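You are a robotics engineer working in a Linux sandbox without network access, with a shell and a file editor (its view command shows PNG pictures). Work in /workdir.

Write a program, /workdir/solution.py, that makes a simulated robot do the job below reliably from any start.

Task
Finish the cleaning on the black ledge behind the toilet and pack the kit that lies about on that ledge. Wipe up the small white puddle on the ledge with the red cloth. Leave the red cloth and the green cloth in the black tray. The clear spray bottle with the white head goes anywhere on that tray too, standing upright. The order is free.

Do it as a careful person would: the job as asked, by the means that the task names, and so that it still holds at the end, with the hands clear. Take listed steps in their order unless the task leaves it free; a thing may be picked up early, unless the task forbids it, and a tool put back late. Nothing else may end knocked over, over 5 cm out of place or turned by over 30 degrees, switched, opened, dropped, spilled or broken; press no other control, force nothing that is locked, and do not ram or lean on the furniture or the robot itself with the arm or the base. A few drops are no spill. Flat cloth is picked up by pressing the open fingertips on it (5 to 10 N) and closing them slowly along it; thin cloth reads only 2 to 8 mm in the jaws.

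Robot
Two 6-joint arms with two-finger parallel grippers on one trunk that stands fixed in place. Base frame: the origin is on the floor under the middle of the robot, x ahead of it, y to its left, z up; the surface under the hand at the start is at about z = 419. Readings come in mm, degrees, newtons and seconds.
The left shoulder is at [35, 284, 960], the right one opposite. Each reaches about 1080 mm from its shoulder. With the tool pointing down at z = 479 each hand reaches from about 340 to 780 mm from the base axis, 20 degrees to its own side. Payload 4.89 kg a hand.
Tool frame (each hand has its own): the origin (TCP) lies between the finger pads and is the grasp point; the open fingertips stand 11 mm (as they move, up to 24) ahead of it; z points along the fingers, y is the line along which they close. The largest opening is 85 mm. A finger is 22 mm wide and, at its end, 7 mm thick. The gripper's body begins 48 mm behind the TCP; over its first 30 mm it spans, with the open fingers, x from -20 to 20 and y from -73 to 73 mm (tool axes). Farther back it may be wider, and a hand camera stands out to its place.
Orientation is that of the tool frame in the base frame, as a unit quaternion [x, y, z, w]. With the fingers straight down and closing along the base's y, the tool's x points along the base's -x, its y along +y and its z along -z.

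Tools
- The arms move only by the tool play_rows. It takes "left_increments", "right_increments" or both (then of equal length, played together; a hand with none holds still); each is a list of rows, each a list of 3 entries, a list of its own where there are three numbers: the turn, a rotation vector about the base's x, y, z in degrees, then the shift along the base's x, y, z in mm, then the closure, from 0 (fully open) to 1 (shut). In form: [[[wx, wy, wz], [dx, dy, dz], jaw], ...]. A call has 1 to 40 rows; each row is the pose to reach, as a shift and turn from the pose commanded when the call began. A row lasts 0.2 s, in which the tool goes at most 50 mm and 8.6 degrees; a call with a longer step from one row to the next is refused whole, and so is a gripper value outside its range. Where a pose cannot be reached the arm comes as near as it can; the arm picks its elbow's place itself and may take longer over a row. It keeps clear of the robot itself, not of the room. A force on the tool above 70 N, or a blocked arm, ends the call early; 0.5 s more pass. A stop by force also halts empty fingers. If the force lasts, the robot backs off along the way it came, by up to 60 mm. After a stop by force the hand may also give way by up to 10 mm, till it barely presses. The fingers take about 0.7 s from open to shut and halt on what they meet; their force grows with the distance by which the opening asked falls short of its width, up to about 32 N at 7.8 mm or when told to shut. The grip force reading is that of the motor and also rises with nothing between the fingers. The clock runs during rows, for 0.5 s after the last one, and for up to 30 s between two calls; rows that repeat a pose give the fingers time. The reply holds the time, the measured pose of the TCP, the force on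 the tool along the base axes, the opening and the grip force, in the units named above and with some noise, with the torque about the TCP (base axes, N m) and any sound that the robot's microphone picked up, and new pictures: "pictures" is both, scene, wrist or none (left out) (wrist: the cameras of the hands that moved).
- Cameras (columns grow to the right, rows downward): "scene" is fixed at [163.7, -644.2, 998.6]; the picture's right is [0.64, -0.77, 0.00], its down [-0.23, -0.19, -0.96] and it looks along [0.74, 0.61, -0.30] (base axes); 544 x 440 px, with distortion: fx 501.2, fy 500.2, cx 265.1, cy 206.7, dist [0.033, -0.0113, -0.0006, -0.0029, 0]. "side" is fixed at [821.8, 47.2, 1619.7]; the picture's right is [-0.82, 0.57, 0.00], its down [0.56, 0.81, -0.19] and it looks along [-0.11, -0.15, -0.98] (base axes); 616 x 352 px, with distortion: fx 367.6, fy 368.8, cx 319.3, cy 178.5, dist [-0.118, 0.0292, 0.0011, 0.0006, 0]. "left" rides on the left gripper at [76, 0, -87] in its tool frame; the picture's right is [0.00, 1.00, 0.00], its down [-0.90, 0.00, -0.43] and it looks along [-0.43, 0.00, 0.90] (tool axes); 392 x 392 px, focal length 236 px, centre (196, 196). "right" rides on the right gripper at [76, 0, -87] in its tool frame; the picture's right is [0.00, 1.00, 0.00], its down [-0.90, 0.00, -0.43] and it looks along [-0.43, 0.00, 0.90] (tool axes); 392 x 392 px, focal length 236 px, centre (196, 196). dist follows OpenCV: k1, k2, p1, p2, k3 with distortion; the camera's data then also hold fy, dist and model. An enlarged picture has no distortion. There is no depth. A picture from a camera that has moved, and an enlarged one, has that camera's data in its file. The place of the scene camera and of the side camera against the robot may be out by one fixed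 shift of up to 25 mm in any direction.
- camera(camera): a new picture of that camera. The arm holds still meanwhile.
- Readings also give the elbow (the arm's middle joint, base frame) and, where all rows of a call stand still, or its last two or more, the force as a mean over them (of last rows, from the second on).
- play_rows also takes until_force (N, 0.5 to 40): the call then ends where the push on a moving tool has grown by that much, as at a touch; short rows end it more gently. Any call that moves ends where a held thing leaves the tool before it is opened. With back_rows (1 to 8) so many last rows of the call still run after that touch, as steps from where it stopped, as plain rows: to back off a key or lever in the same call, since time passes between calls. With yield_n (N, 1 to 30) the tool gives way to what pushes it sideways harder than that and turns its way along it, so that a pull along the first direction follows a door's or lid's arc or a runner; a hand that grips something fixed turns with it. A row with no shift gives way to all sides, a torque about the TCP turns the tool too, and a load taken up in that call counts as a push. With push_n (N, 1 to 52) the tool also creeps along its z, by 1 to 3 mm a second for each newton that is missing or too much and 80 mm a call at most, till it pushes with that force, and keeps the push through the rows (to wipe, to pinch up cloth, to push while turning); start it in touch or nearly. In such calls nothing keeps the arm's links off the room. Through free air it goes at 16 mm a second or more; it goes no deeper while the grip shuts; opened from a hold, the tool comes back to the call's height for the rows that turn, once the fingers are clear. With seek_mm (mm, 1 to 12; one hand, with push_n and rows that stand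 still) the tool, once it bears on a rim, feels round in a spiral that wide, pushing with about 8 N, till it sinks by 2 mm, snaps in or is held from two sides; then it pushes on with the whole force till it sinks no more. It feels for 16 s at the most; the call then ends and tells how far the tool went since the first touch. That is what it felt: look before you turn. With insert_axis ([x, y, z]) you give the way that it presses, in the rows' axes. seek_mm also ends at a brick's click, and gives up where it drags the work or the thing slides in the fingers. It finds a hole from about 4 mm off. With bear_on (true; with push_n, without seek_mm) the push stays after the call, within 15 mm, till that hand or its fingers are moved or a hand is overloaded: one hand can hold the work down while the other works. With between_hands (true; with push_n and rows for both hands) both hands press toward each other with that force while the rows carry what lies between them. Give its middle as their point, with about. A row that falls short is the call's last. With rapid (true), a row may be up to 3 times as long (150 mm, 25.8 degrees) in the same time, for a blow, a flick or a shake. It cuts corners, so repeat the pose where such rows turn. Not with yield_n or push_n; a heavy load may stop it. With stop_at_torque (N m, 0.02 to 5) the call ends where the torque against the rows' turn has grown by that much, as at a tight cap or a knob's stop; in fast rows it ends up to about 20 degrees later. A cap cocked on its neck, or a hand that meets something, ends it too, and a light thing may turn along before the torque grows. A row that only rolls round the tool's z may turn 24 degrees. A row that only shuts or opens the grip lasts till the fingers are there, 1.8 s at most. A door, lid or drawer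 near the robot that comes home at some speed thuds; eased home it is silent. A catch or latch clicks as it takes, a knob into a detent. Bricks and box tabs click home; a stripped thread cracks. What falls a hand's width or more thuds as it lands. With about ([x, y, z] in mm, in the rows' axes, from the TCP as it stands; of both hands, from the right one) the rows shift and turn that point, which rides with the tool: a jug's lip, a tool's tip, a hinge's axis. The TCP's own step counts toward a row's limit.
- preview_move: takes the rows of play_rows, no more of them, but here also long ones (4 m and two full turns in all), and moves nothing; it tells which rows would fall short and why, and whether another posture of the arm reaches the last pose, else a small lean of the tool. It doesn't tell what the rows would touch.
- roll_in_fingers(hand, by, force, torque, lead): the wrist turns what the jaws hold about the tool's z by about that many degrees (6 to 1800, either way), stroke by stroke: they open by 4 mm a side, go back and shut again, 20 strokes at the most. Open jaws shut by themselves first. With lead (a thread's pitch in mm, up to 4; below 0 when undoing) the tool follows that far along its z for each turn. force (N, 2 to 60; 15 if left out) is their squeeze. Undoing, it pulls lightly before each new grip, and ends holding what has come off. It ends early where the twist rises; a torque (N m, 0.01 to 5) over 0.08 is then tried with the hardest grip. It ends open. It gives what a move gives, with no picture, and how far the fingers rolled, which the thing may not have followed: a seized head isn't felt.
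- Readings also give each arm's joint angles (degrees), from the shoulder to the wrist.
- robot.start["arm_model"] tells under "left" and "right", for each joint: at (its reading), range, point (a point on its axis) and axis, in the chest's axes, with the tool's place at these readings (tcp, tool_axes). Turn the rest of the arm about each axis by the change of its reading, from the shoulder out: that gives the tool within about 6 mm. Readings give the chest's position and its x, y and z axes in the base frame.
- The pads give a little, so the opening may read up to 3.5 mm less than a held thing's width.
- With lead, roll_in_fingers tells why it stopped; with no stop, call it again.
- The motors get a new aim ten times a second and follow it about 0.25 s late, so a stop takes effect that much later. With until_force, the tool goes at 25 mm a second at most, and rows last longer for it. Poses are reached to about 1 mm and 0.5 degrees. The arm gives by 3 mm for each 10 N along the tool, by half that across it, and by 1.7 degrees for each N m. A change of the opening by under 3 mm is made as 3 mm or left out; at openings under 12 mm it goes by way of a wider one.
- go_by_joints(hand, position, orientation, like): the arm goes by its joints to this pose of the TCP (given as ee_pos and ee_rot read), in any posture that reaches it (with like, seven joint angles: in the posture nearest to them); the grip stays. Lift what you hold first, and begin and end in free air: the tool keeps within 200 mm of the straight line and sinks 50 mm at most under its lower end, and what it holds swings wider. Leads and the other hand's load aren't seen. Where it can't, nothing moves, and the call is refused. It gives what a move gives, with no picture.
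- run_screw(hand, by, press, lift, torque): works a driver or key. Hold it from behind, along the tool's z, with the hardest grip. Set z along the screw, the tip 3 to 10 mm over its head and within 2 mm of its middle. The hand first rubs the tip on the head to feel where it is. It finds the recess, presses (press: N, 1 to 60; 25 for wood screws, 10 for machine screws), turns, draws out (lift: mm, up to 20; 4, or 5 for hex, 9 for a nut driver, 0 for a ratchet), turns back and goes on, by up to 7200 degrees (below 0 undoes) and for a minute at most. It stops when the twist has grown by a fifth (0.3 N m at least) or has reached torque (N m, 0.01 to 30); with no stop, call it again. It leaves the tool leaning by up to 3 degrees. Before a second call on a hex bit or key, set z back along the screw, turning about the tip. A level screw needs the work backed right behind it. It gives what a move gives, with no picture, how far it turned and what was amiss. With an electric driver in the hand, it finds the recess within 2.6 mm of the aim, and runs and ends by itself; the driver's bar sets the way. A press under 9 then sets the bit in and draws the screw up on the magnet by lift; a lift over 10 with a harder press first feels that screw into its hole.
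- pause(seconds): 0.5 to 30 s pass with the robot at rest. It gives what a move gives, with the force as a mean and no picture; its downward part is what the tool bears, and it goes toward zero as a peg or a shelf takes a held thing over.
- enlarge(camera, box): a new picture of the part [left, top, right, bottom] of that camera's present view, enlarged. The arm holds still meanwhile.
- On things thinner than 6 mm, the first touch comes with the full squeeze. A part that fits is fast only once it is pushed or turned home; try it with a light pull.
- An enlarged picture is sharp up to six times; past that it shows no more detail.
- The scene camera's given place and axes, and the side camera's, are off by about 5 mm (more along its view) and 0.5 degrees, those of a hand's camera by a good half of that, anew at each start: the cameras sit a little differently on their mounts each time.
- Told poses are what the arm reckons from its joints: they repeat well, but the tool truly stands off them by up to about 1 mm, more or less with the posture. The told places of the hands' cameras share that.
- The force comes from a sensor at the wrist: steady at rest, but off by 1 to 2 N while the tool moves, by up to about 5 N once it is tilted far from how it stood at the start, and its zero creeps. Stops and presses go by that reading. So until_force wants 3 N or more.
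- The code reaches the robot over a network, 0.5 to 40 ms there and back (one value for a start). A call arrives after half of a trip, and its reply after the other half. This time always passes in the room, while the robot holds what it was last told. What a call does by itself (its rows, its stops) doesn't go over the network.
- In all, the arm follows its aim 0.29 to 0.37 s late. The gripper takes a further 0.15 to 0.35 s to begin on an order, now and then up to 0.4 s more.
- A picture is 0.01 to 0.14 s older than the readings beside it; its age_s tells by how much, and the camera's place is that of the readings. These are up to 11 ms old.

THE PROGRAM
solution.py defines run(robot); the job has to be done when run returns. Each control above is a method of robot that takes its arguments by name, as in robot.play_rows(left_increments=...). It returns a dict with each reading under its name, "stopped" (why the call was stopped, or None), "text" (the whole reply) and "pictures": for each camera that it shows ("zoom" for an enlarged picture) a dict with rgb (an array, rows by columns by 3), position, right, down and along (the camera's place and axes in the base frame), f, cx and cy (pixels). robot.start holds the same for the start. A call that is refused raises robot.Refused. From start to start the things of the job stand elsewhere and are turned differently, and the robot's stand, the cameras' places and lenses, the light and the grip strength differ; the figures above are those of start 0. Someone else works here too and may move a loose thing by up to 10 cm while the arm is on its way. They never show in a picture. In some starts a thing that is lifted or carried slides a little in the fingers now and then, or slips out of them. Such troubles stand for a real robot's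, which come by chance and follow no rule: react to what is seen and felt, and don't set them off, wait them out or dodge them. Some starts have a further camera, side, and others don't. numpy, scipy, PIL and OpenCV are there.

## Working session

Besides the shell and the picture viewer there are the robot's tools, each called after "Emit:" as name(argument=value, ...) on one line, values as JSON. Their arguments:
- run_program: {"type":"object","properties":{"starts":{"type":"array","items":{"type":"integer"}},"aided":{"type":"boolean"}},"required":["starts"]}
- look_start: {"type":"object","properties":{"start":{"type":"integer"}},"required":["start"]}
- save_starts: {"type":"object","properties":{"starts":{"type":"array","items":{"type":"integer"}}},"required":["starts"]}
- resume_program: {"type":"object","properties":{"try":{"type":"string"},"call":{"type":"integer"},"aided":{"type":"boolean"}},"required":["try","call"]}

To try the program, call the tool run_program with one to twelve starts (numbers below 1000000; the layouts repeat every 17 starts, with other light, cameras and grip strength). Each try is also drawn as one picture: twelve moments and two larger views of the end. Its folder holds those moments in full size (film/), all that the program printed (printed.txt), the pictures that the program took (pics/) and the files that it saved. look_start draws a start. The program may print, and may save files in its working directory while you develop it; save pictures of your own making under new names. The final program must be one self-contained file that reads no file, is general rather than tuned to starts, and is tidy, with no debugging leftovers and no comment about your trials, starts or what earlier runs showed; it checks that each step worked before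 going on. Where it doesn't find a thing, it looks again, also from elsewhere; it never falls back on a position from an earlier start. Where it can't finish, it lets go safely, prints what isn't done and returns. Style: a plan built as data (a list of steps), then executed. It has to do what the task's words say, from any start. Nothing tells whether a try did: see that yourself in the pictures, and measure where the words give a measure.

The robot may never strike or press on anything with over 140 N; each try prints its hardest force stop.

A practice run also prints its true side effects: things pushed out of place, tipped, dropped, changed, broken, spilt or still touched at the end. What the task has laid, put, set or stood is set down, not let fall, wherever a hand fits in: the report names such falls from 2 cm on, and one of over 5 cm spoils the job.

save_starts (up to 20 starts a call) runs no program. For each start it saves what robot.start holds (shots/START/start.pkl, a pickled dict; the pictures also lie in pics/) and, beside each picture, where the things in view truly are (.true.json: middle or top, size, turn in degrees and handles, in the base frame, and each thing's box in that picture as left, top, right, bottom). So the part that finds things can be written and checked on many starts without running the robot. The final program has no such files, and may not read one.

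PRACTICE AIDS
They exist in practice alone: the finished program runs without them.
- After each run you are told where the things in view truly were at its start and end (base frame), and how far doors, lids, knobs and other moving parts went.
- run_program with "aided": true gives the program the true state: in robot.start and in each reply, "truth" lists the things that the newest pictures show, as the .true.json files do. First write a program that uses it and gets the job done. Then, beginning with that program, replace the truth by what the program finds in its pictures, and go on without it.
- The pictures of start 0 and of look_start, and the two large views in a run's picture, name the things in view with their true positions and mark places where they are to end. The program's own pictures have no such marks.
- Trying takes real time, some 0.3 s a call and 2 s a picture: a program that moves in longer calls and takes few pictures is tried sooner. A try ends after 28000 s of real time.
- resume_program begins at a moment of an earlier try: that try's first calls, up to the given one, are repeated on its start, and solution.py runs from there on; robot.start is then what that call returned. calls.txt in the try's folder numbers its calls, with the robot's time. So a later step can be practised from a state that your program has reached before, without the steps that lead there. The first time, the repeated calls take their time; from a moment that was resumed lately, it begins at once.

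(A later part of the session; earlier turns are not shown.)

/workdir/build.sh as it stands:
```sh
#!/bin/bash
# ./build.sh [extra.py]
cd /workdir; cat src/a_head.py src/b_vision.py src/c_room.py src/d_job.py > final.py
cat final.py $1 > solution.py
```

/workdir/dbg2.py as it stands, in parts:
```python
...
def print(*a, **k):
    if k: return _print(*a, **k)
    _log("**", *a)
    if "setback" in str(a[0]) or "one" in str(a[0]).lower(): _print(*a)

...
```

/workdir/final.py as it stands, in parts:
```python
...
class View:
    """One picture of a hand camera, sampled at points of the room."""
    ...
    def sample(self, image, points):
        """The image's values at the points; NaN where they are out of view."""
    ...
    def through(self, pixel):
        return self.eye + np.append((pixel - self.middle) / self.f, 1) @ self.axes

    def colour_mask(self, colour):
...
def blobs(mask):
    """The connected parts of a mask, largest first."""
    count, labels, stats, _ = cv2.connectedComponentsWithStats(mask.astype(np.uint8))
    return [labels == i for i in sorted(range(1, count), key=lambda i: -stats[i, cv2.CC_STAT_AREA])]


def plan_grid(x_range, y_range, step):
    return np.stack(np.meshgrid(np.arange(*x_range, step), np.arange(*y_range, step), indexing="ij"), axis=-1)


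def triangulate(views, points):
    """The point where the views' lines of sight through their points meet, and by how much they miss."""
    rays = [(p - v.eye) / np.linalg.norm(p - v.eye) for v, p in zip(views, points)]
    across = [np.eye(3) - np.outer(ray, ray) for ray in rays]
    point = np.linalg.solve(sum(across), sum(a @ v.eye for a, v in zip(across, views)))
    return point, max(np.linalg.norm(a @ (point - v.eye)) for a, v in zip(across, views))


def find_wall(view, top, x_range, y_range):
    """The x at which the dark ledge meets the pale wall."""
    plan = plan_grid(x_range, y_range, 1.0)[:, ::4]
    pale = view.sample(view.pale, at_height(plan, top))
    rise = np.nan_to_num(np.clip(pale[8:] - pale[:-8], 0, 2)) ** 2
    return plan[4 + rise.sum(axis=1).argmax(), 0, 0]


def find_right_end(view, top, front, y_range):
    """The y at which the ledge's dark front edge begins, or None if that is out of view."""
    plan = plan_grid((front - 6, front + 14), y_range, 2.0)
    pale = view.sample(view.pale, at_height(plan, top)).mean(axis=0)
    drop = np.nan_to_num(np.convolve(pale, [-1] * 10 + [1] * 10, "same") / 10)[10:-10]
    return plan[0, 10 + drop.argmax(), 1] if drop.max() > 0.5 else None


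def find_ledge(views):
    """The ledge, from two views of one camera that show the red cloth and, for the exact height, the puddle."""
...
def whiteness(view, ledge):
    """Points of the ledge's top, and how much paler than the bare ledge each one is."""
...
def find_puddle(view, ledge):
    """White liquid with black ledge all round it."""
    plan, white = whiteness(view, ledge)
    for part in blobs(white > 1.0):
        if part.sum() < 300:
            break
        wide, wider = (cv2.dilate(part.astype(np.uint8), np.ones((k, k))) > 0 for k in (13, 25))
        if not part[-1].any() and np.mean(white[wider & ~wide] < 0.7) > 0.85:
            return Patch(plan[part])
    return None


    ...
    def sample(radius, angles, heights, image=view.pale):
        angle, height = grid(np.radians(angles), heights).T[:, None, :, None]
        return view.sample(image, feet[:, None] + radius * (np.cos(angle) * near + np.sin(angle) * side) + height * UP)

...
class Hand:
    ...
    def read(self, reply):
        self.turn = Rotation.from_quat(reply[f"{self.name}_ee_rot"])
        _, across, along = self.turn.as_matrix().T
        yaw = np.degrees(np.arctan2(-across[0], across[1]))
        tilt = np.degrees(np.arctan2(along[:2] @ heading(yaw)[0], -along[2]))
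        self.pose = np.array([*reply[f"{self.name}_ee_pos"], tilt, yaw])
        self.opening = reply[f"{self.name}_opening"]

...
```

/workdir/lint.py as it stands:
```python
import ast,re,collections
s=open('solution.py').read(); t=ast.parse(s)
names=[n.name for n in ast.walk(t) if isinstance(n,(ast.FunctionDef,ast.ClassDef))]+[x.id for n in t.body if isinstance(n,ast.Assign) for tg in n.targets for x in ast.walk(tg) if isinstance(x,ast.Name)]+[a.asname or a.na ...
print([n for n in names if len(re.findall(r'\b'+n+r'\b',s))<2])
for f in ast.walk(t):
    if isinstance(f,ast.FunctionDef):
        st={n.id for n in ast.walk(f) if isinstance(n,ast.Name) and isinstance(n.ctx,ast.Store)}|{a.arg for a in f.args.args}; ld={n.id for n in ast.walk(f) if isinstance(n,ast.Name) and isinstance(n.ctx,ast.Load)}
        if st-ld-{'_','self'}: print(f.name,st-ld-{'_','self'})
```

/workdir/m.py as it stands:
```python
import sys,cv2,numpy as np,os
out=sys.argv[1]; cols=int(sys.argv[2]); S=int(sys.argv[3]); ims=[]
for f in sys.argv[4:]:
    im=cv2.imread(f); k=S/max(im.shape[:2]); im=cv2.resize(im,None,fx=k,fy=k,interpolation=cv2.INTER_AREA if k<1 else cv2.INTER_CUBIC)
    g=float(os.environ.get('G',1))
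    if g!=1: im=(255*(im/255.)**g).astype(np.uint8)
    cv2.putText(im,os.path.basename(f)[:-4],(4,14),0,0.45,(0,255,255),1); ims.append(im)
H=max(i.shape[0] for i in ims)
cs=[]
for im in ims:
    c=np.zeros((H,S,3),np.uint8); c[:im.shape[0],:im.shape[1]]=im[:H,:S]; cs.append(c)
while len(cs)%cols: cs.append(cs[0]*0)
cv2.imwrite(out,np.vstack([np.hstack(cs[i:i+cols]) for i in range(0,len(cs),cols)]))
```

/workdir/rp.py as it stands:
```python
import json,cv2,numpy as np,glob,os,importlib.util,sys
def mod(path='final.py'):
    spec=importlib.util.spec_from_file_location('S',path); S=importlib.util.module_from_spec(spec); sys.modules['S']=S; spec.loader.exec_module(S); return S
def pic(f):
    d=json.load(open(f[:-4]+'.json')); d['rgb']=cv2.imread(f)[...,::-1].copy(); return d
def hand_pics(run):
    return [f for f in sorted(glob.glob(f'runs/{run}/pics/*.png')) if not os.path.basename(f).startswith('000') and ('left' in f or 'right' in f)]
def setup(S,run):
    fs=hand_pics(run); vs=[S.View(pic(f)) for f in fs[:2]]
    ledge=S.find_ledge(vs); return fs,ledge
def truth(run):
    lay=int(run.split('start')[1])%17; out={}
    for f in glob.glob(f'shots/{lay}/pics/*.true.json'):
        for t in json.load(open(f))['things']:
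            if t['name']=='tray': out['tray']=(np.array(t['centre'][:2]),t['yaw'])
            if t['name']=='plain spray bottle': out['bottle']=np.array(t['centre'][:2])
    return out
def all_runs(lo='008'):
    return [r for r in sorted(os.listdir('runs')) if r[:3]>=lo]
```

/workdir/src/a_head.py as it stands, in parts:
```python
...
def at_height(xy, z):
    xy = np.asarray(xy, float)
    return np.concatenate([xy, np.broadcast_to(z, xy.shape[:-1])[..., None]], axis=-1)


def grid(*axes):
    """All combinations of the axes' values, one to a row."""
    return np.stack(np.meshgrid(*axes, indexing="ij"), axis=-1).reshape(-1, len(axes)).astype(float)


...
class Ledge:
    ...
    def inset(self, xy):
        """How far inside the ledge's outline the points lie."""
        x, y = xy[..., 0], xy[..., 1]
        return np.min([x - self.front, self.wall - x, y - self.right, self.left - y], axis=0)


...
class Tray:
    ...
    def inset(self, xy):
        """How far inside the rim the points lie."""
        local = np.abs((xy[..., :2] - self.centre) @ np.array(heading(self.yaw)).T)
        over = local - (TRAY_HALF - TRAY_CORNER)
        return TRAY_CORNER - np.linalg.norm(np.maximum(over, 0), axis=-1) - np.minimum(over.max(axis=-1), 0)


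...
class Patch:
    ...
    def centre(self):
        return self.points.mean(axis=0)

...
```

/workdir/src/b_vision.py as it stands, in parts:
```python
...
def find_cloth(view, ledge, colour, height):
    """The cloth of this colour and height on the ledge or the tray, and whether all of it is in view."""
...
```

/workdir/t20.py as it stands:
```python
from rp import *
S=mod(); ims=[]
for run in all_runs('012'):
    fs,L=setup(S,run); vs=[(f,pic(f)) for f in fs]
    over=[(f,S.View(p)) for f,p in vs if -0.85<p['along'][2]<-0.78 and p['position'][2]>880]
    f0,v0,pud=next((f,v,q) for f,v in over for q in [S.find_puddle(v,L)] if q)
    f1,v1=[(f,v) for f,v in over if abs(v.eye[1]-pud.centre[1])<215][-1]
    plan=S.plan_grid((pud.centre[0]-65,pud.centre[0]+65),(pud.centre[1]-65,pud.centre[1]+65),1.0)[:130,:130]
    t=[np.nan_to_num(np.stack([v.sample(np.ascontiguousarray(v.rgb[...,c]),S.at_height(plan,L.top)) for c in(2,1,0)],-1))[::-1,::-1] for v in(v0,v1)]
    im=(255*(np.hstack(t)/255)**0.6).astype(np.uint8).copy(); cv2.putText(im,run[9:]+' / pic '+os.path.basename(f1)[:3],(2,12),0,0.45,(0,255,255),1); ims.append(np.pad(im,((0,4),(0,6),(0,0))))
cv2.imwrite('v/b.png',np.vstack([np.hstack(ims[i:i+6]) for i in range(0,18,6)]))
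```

View /workdir/v/a.png

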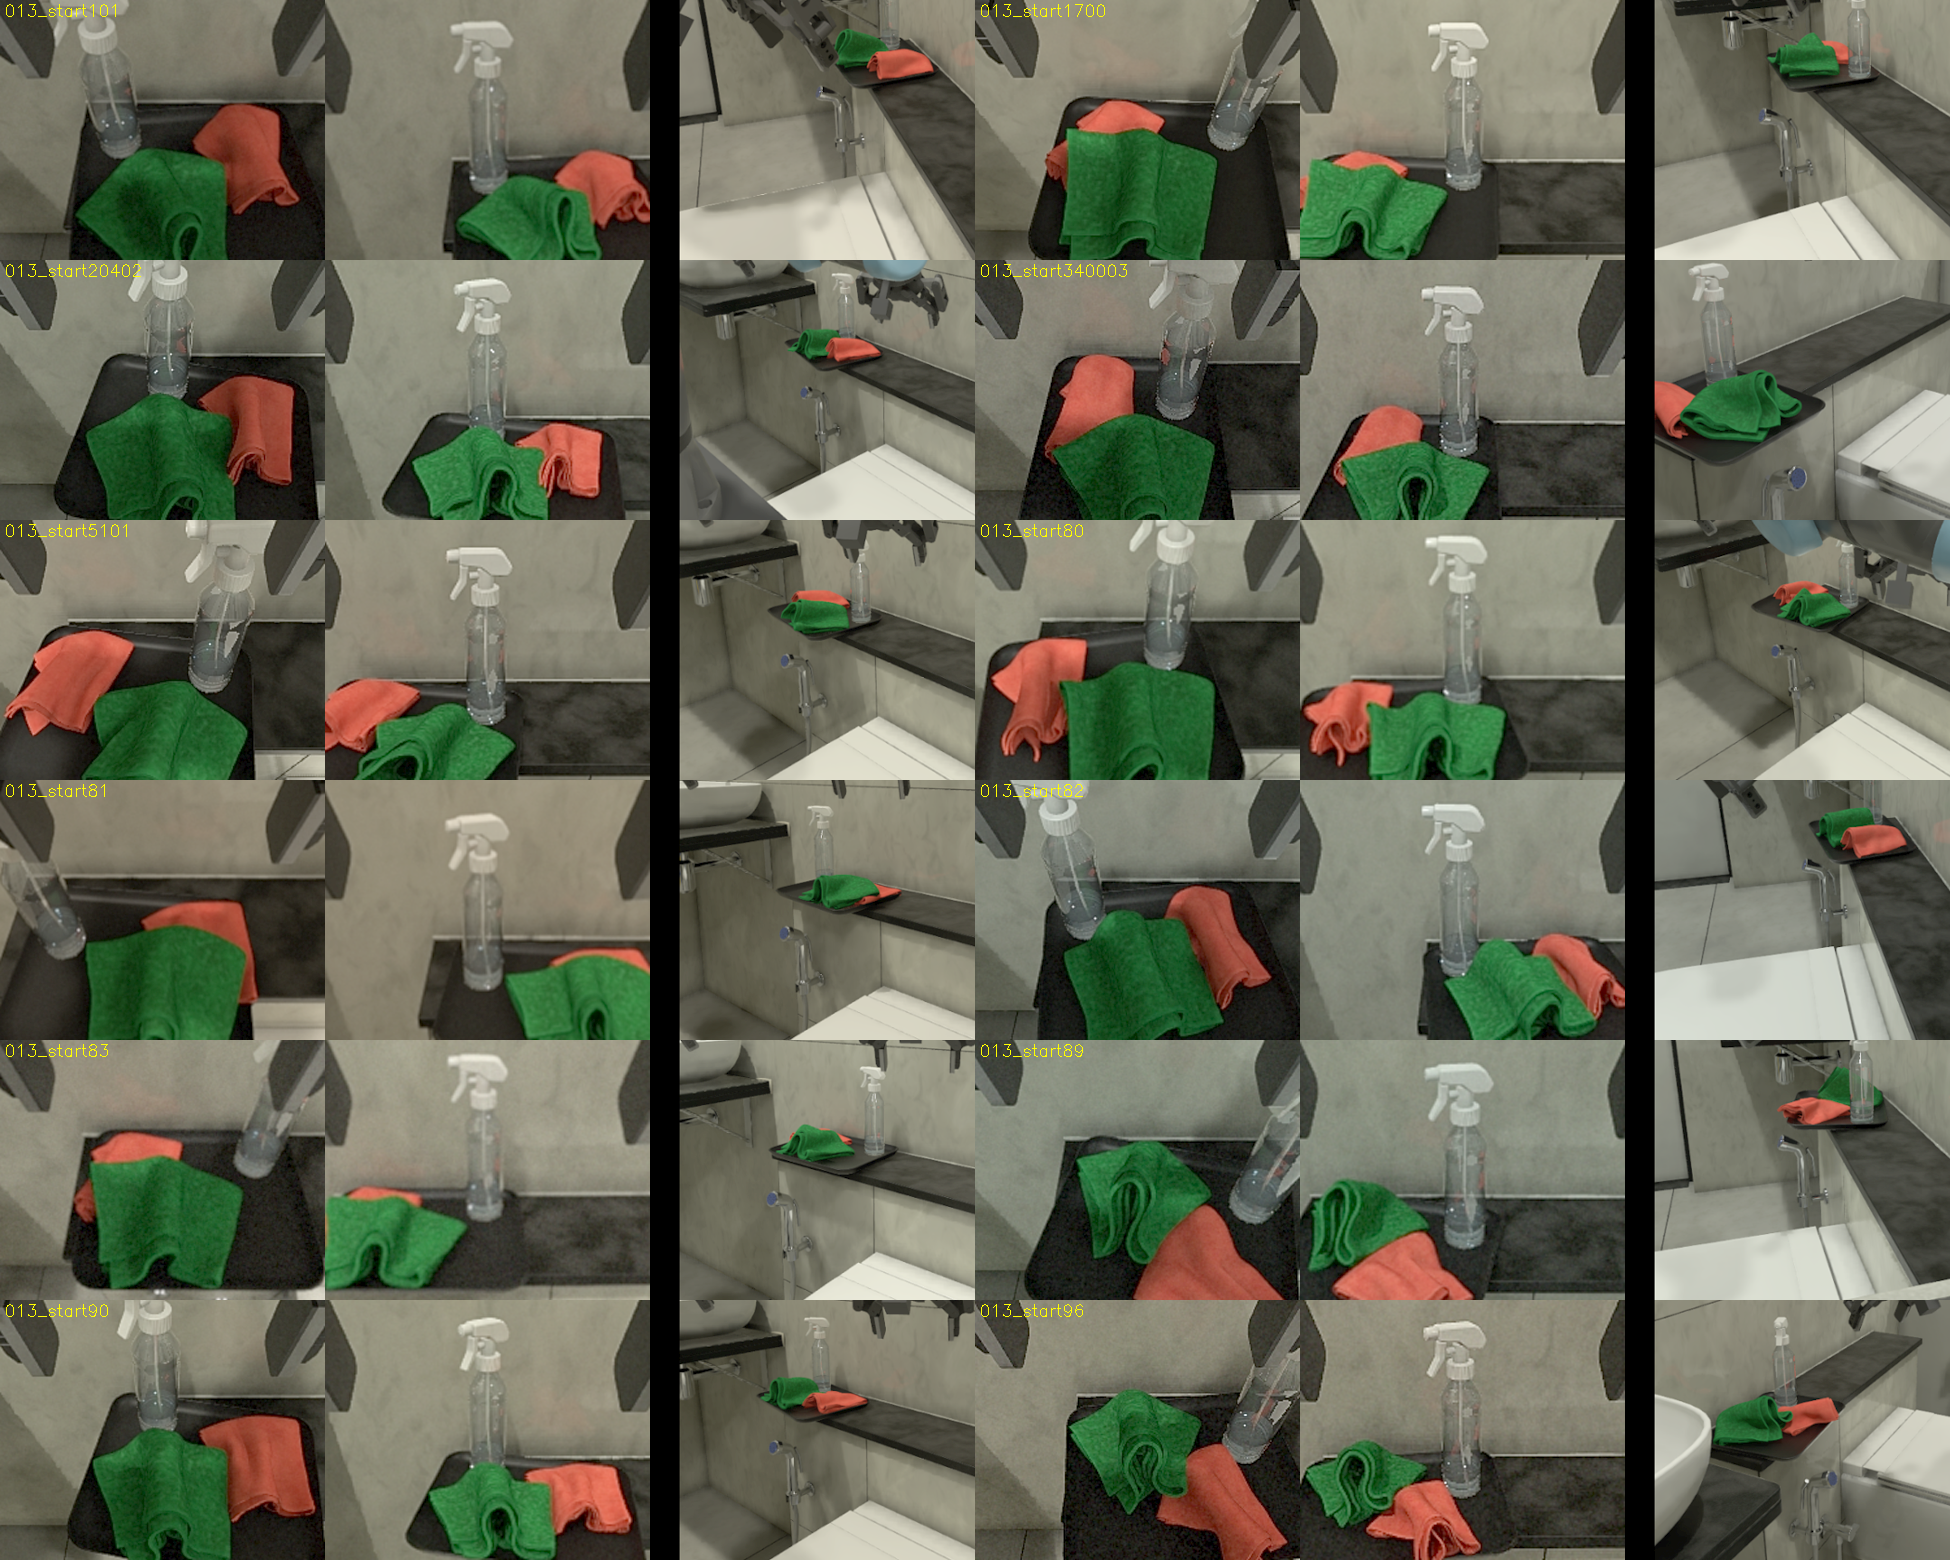

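View /workdir/v/b.png

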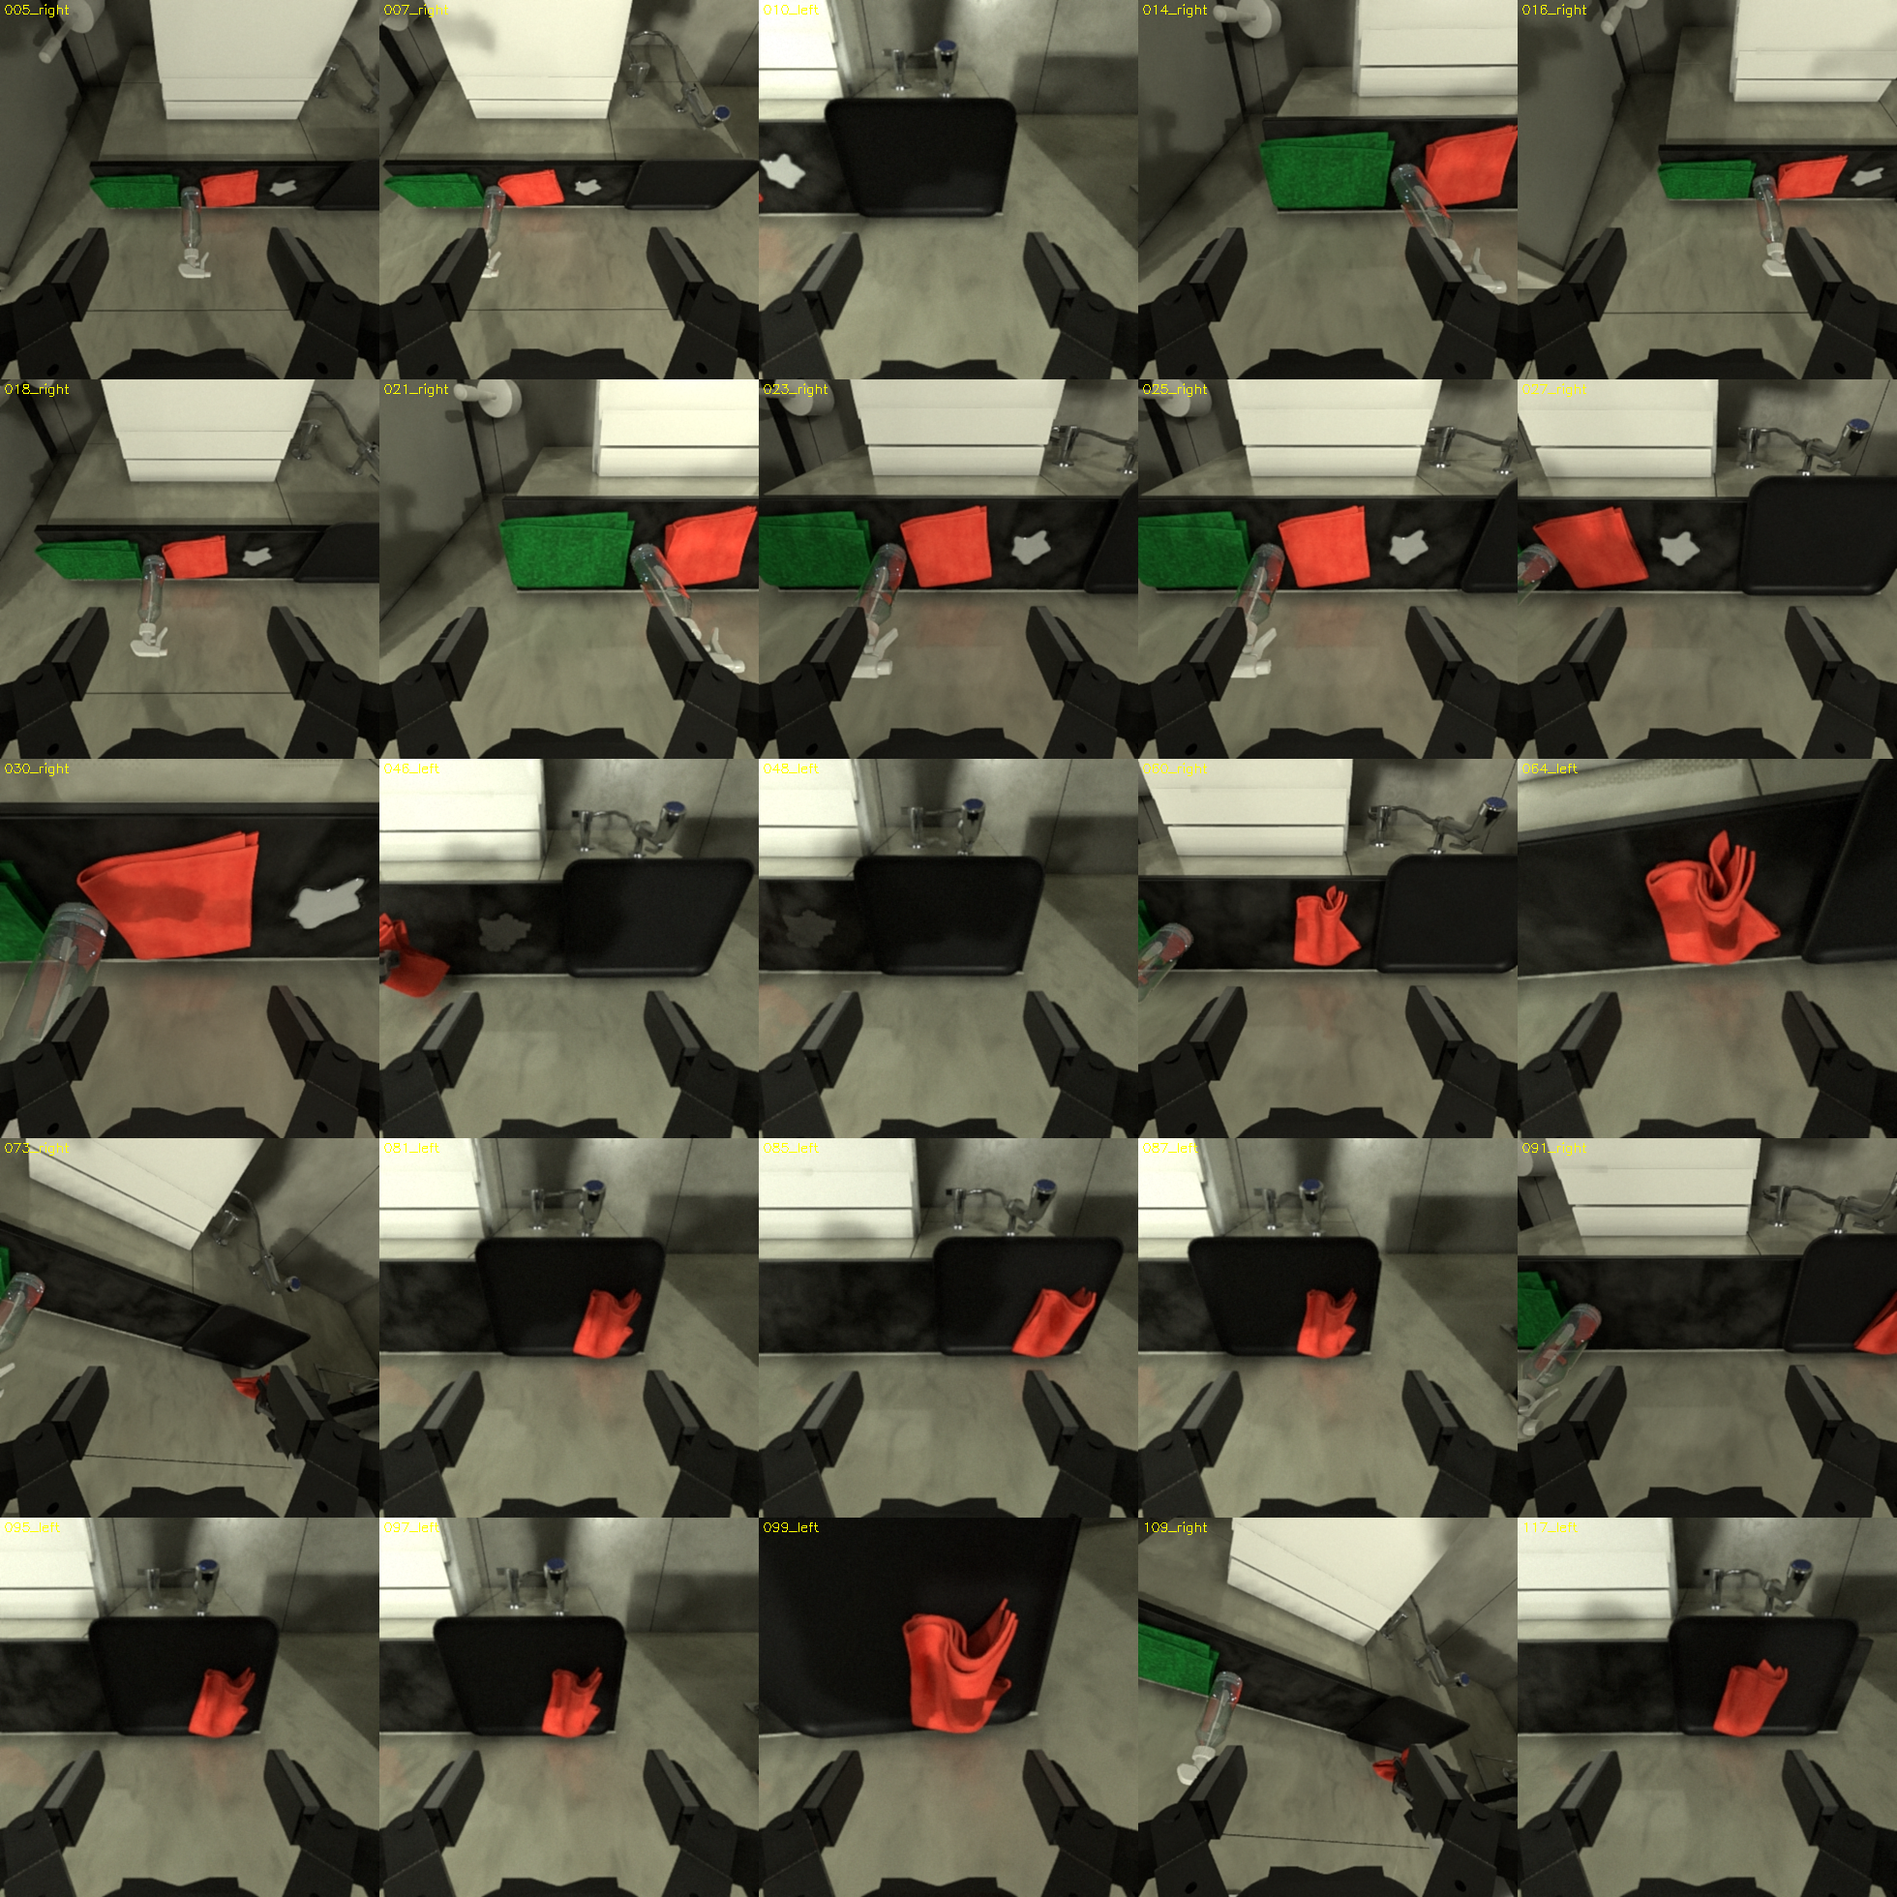

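```bash
cd /workdir && cat >> rp.py <<'EOF'
def setup(S,run):
    fs=hand_pics(run)
    for k in (0,2,4,6):
        views=[S.View(pic(f)) for f in fs[k:k+2]]; ledge=S.find_ledge(views)
        if ledge: return fs,ledge
        parts=[S.blobs(v.colour_mask('red')) for v in views]
        sights=[v.through(np.argwhere(p[0]).mean(axis=0)[::-1]) for v,p in zip(views,parts)]
        print(run,'no ledge from pair',k,[p[0].sum() for p in parts],S.triangulate(views,sights),fs[k:k+2])
EOF
python3 t20.py
```

```text
013_start80 no ledge from pair 0 [np.int64(3064), np.int64(3115)] (array([ 805.55208275, -192.72990078,  591.01546376]), np.float64(0.6272088463292076)) ['runs/013_start80/pics/004_right.png', 'runs/013_start80/pics/007_right.png']
```

```bash
cd /workdir && cat > t21.py <<'EOF'
from rp import *
S=mod(); np.set_printoptions(precision=2,suppress=True,linewidth=200)
run='013_start80'; fs,L=setup(S,run); print(L)
views=[S.View(pic(f)) for f in fs[:2]]
x,y,top=805.55,-192.7,585.0
near=(x,x+170),(y-200,y+300)
w=S.find_wall(views[0],top,*near); print('wall',w, 'right',S.find_right_end(views[0],top,w-170,(y-793,y)))
rough=S.Ledge(top,w,y-396); p=[S.find_puddle(v,rough) for v in views]; print([q and q.centre for q in p])
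if all(p): print(S.triangulate(views,[S.at_height(q.centre,top) for q in p]))
plan=S.plan_grid((w-176,w-156),(y-793,y),2.0); print(views[0].sample(views[0].pale,S.at_height(plan,top)).mean(0)[190:280:3], plan[0,190:280:3,1])
EOF
python3 t21.py; python3 m.py v/c.png 4 392 $(ls runs/013_start80/pics/*right.png | sed -n 2,5p)
```

```text
013_start80 no ledge from pair 0 [np.int64(3064), np.int64(3115)] (array([ 805.55, -192.73,  591.02]), np.float64(0.6272088463292076)) ['runs/013_start80/pics/004_right.png', 'runs/013_start80/pics/007_right.png']
Ledge(top=np.float64(585.2096575522006), wall=np.float64(899.8345772970383), right=np.float64(-501.46742878855184))
wall 900.55 right None
[array([813.16, -61.34]), array([811.74, -61.8 ])]
(array([812.33, -61.73, 585.1 ]), np.float64(0.4695552443885952))
[4.29 4.29 4.26 4.18 4.04 3.89 3.86 3.94 4.01 4.02 4.08 4.07 4.07 3.99 3.83 3.77 3.74 3.49 3.33 3.27 3.26 3.22 3.23 3.17 3.23 3.25 3.24 3.23 3.1  3.08] [-605.7 -599.7 -593.7 -587.7 -581.7 -575.7 -569.7 -563.7 -557.7 -551.7 -545.7 -539.7 -533.7 -527.7 -521.7 -515.7 -509.7 -503.7 -497.7 -491.7 -485.7 -479.7 -473.7 -467.7 -461.7 -455.7 -449.7 -443.7
 -437.7 -431.7]
```

View /workdir/v/b.png

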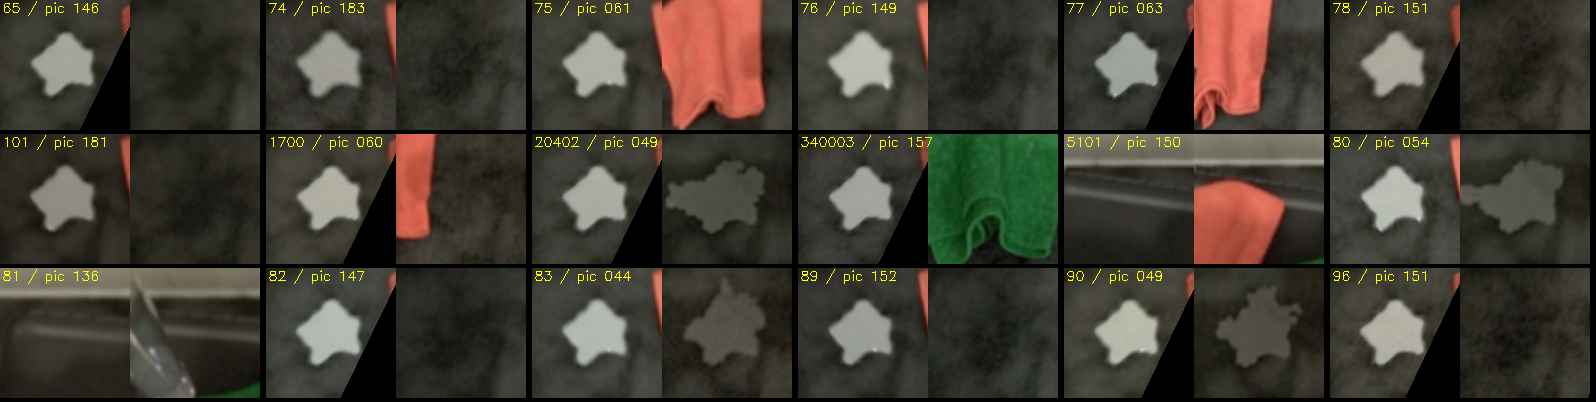

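View /workdir/v/c.png

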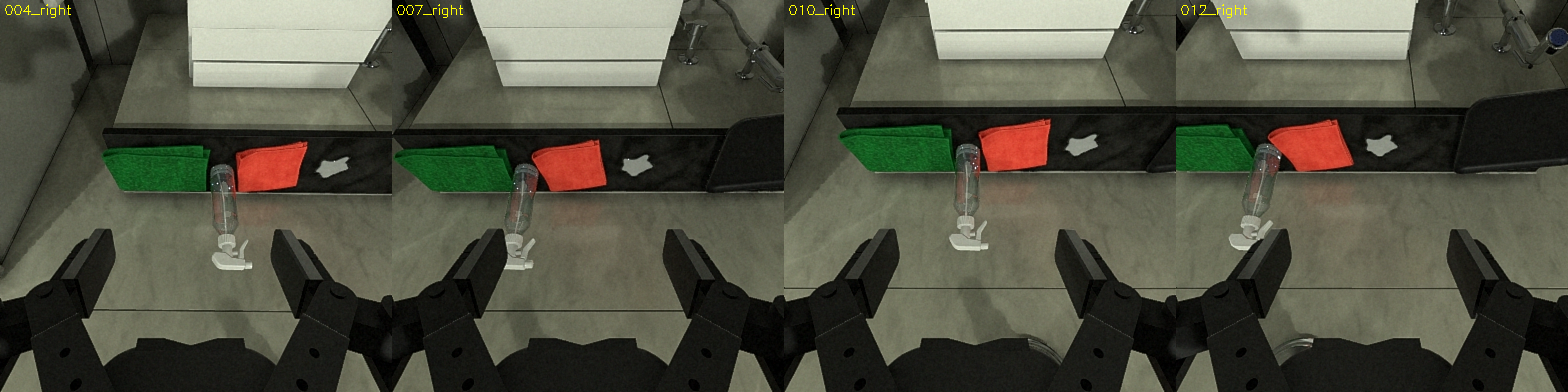

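```bash
cd /workdir && cat > t22.py <<'EOF'
from rp import *
from multiprocessing import Pool
import io,contextlib
S=mod(); np.set_printoptions(precision=2,suppress=True,linewidth=200); cv2.setNumThreads(1)
def one(run):
    with contextlib.redirect_stdout(io.StringIO()): fs,L=setup(S,run)
    T=truth(run); P=T['bottle']+[-14,226]; tray=S.Tray(*T['tray']); o={}
    v=S.View(pic(fs[0])); plan=S.plan_grid((L.front-6,L.front+14),(L.right-480,L.right+310),2.0)
    pale=v.sample(v.pale,S.at_height(plan,L.top)).mean(0); d=np.nan_to_num(np.convolve(pale,[-1]*10+[1]*10,'same')/10)[10:-10]; y=plan[0,10:-10,1]
    m=abs(y-(T['bottle'][1]-213))<30; o['end']=d[m].max(); o['end_rival']=d[~m].max(); o['end_err']=L.right-(T['bottle'][1]-213)
    pw,ring,hl,hla,damp=[],[],[0],[0],[0]; wiped=False; cols={'red':[],'green':[]}
    for i,f in enumerate(fs):
        p=pic(f); over=-0.85<p['along'][2]<-0.78 and p['position'][2]>880
        if not over and i>1:
            if p['position'][2]<800: wiped=True
            continue
        v=S.View(p); plan,white=S.whiteness(v,L); dist=np.linalg.norm(plan-P,axis=-1)
        if not wiped:
            if abs(v.eye[1]-P[1])<240:
                pw.append(np.nanmedian(white[dist<14])); ring.append(np.nanpercentile(white[(dist>42)&(dist<50)],85))
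            for part in S.blobs(white>1.0):
                if part.sum()<300: break
                if tray.inset(plan[part].mean(0))>0: hl.append(np.median(white[part])); hla.append(part.sum())
            for c,k in(('red',0),('green',1)):
                q=T['bottle']+([-10,94] if c=='red' else [-6,-128])
                if abs(v.eye[1]-q[1])<150:
                    g=S.at_height(q+S.grid(np.arange(-40,41,4),np.arange(-30,31,4)),L.top+12); C=np.stack([v.sample(np.ascontiguousarray(v.rgb[...,j]),g) for j in range(3)],1)
                    cols[c].append(np.nanpercentile((C[:,k]-(8,5)[k])/np.delete(C,k,1).max(1),5))
        elif len(damp)==1 and abs(v.eye[1]-P[1])<160: damp.append(np.nanpercentile(white[dist<45],99.5))
    o.update(puddle=min(pw),ring=max(ring),hl=max(hl),hl_area=max(hla),damp=max(damp),red=min(cols['red']),green=min(cols['green']))
    return o
R=[r for r in all_runs() if r[:3]!='010']
with Pool(2) as Pl: O=Pl.map(one,R)
for k in O[0]:
    a=np.array([o[k] for o in O],float); print(k,np.percentile(a,[0,5,25,50,75,95,100]),R[a.argmin()],R[a.argmax()])
EOF
python3 t22.py 2>&1 | grep -v Warn
```

```text
end [0.48 0.57 0.64 0.77 0.88 1.03 1.09] 013_start80 013_start81
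end_rival [0.25 0.26 0.29 0.3  0.32 0.36 0.41] 011_start75 011_start71
end_err [-9.43 -7.8  -4.94 -3.01 -1.48  1.86  5.17] 011_start79 009_start44
puddle [1.57 1.59 1.62 1.65 1.67 1.69 1.72] 009_start42 012_start78
ring [0.16 0.18 0.22 0.24 0.28 0.38 0.39] 011_start71 011_start66
hl [0.   0.   0.   0.   1.07 1.1  1.15] 008_start34 013_start5101
hl_area [  0.     0.     0.     0.   434.25 554.25 637.  ] 008_start34 009_start39
damp [0.3  0.57 0.62 0.66 0.7  0.75 0.83] 009_start36 008_start47
red [2.49 2.69 2.81 2.88 2.94 3.08 3.14] 011_start70 011_start66
green [2.31 2.33 2.44 2.53 2.59 2.74 2.83] 011_start69 011_start66
```

```bash
cd /workdir && cp final.py final_013.py && python3 - <<'EOF'
s=open('src/b_vision.py').read()
s=s.replace('if drop.max() > 0.5 else None','if drop.max() > 0.42 else None')
s=s.replace('''    """White liquid with black ledge all round it."""''','''    """White liquid, paler than a gleam on the tray, with black ledge all round it."""''')
s=s.replace('if not part[-1].any() and np.mean(white[wider & ~wide] < 0.7) > 0.85:','if not part[-1].any() and np.median(white[part]) > 1.3 and np.mean(white[wider & ~wide] < 0.7) > 0.85:')
open('src/b_vision.py','w').write(s)
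EOF
./build.sh; python3 lint.py; diff final_013.py final.py; awk 'length>120' final.py | wc -l; cat > t23.py <<'EOF'
from rp import *
from multiprocessing import Pool
S=mod(); cv2.setNumThreads(1)
def one(run):
    fs,L=setup(S,run); P=truth(run)['bottle']+[-14,226]; good=wrong=miss=0
    for f in fs:
        p=pic(f)
        if p['position'][2]<800: break
        if not(-0.85<p['along'][2]<-0.78): continue
        q=S.find_puddle(S.View(p),L)
        if q is None: miss+=abs(p['position'][1]-P[1])<200
        elif np.linalg.norm(q.centre-P)<20: good+=1
        else: wrong+=1
    return good,wrong,miss,L.top
with Pool(2) as Pl: A=np.array(Pl.map(one,all_runs()))
print(len(A),'good/wrong/missed',A[:,:3].sum(0),'min good',A[:,0].min(),'top',A[:,3].min(),A[:,3].max())
EOF
python3 t23.py
```

```text
[]
184c184
<     return plan[0, 10 + drop.argmax(), 1] if drop.max() > 0.5 else None
---
>     return plan[0, 10 + drop.argmax(), 1] if drop.max() > 0.42 else None
220c220
<     """White liquid with black ledge all round it."""
---
>     """White liquid, paler than a gleam on the tray, with black ledge all round it."""
226c226
<         if not part[-1].any() and np.mean(white[wider & ~wide] < 0.7) > 0.85:
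---
>         if not part[-1].any() and np.median(white[part]) > 1.3 and np.mean(white[wider & ~wide] < 0.7) > 0.85:
0
58 good/wrong/missed [205.   4.   0.] min good 2.0 top 583.0512388662949 595.8794730883399
```

```bash
cd /workdir && sed -i 's/        else: wrong+=1/        else: wrong+=1; print(f,"eye y",round(p["position"][1]-P[1]),q.centre-P,q.area,flush=True)/' t23.py && python3 t23.py
```

```text
runs/011_start65/pics/018_right.png eye y -345 [ -87.48762528 -236.23551067] 1870.4999084472656
runs/011_start65/pics/020_right.png eye y -134 [ -87.12568499 -154.71383297] 2858.4999027252197
runs/011_start65/pics/022_right.png eye y -131 [ -87.26115927 -154.55321521] 2767.9999017715454
runs/011_start68/pics/009_left.png eye y 260 [-78.4939971   66.97983268] 431.00000381469727
58 good/wrong/missed [205.   4.   0.] min good 2.0 top 583.0512388662949 595.8794730883399
```

```bash
cd /workdir && python3 - <<'EOF'
s=open('src/b_vision.py').read()
s=s.replace('''        if not part[-1].any() and np.median(white[part]) > 1.3 and np.mean(white[wider & ~wide] < 0.7) > 0.85:
''','''        ringed = not part[[0, -1]].any() and np.mean(white[wider & ~wide] < 0.7) > 0.85
        if ringed and np.median(white[part]) > 1.3:
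''')
open('src/b_vision.py','w').write(s)
EOF
./build.sh; python3 lint.py; python3 t23.py; cat > t24.py <<'EOF'
# cloth finder before anything is touched, against the truth
from rp import *
from multiprocessing import Pool
S=mod(); cv2.setNumThreads(1); np.set_printoptions(precision=1,suppress=True)
def one(run):
    fs,L=setup(S,run); B=truth(run)['bottle']; out=[]
    for f in fs:
        p=pic(f)
        if p['position'][2]<800: break
        if not(-0.85<p['along'][2]<-0.78): continue
        for k,(c,q) in enumerate((('red',B+[-10,94]),('green',B+[-6,-128]))):
            t,whole=S.find_cloth(S.View(p),L,c,12)
            if t and whole and abs(t.centre[1]-p['position'][1])<70: out.append((k,*(t.centre-q),t.area))
            elif abs(q[1]-p['position'][1])<60: print('missed',c,f)
    return out
with Pool(2) as Pl: A=np.array(sum(Pl.map(one,all_runs()),[]))
for k in(0,1): a=A[A[:,0]==k,1:]; print(k,len(a),a.mean(0),a.min(0),a.max(0))
EOF
python3 t24.py
```

```text
[]
58 good/wrong/missed [207.   0.   0.] min good 3.0 top 583.0512388662949 595.8794730883399
0 116 [   -1.5    -0.7 17501.7] [   -6.4    -5.  16792. ] [    3.2     7.  18050. ]
1 116 [   -1.7     2.8 26707.2] [   -7.     -1.9 25474. ] [    3.3     9.9 27430. ]
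```

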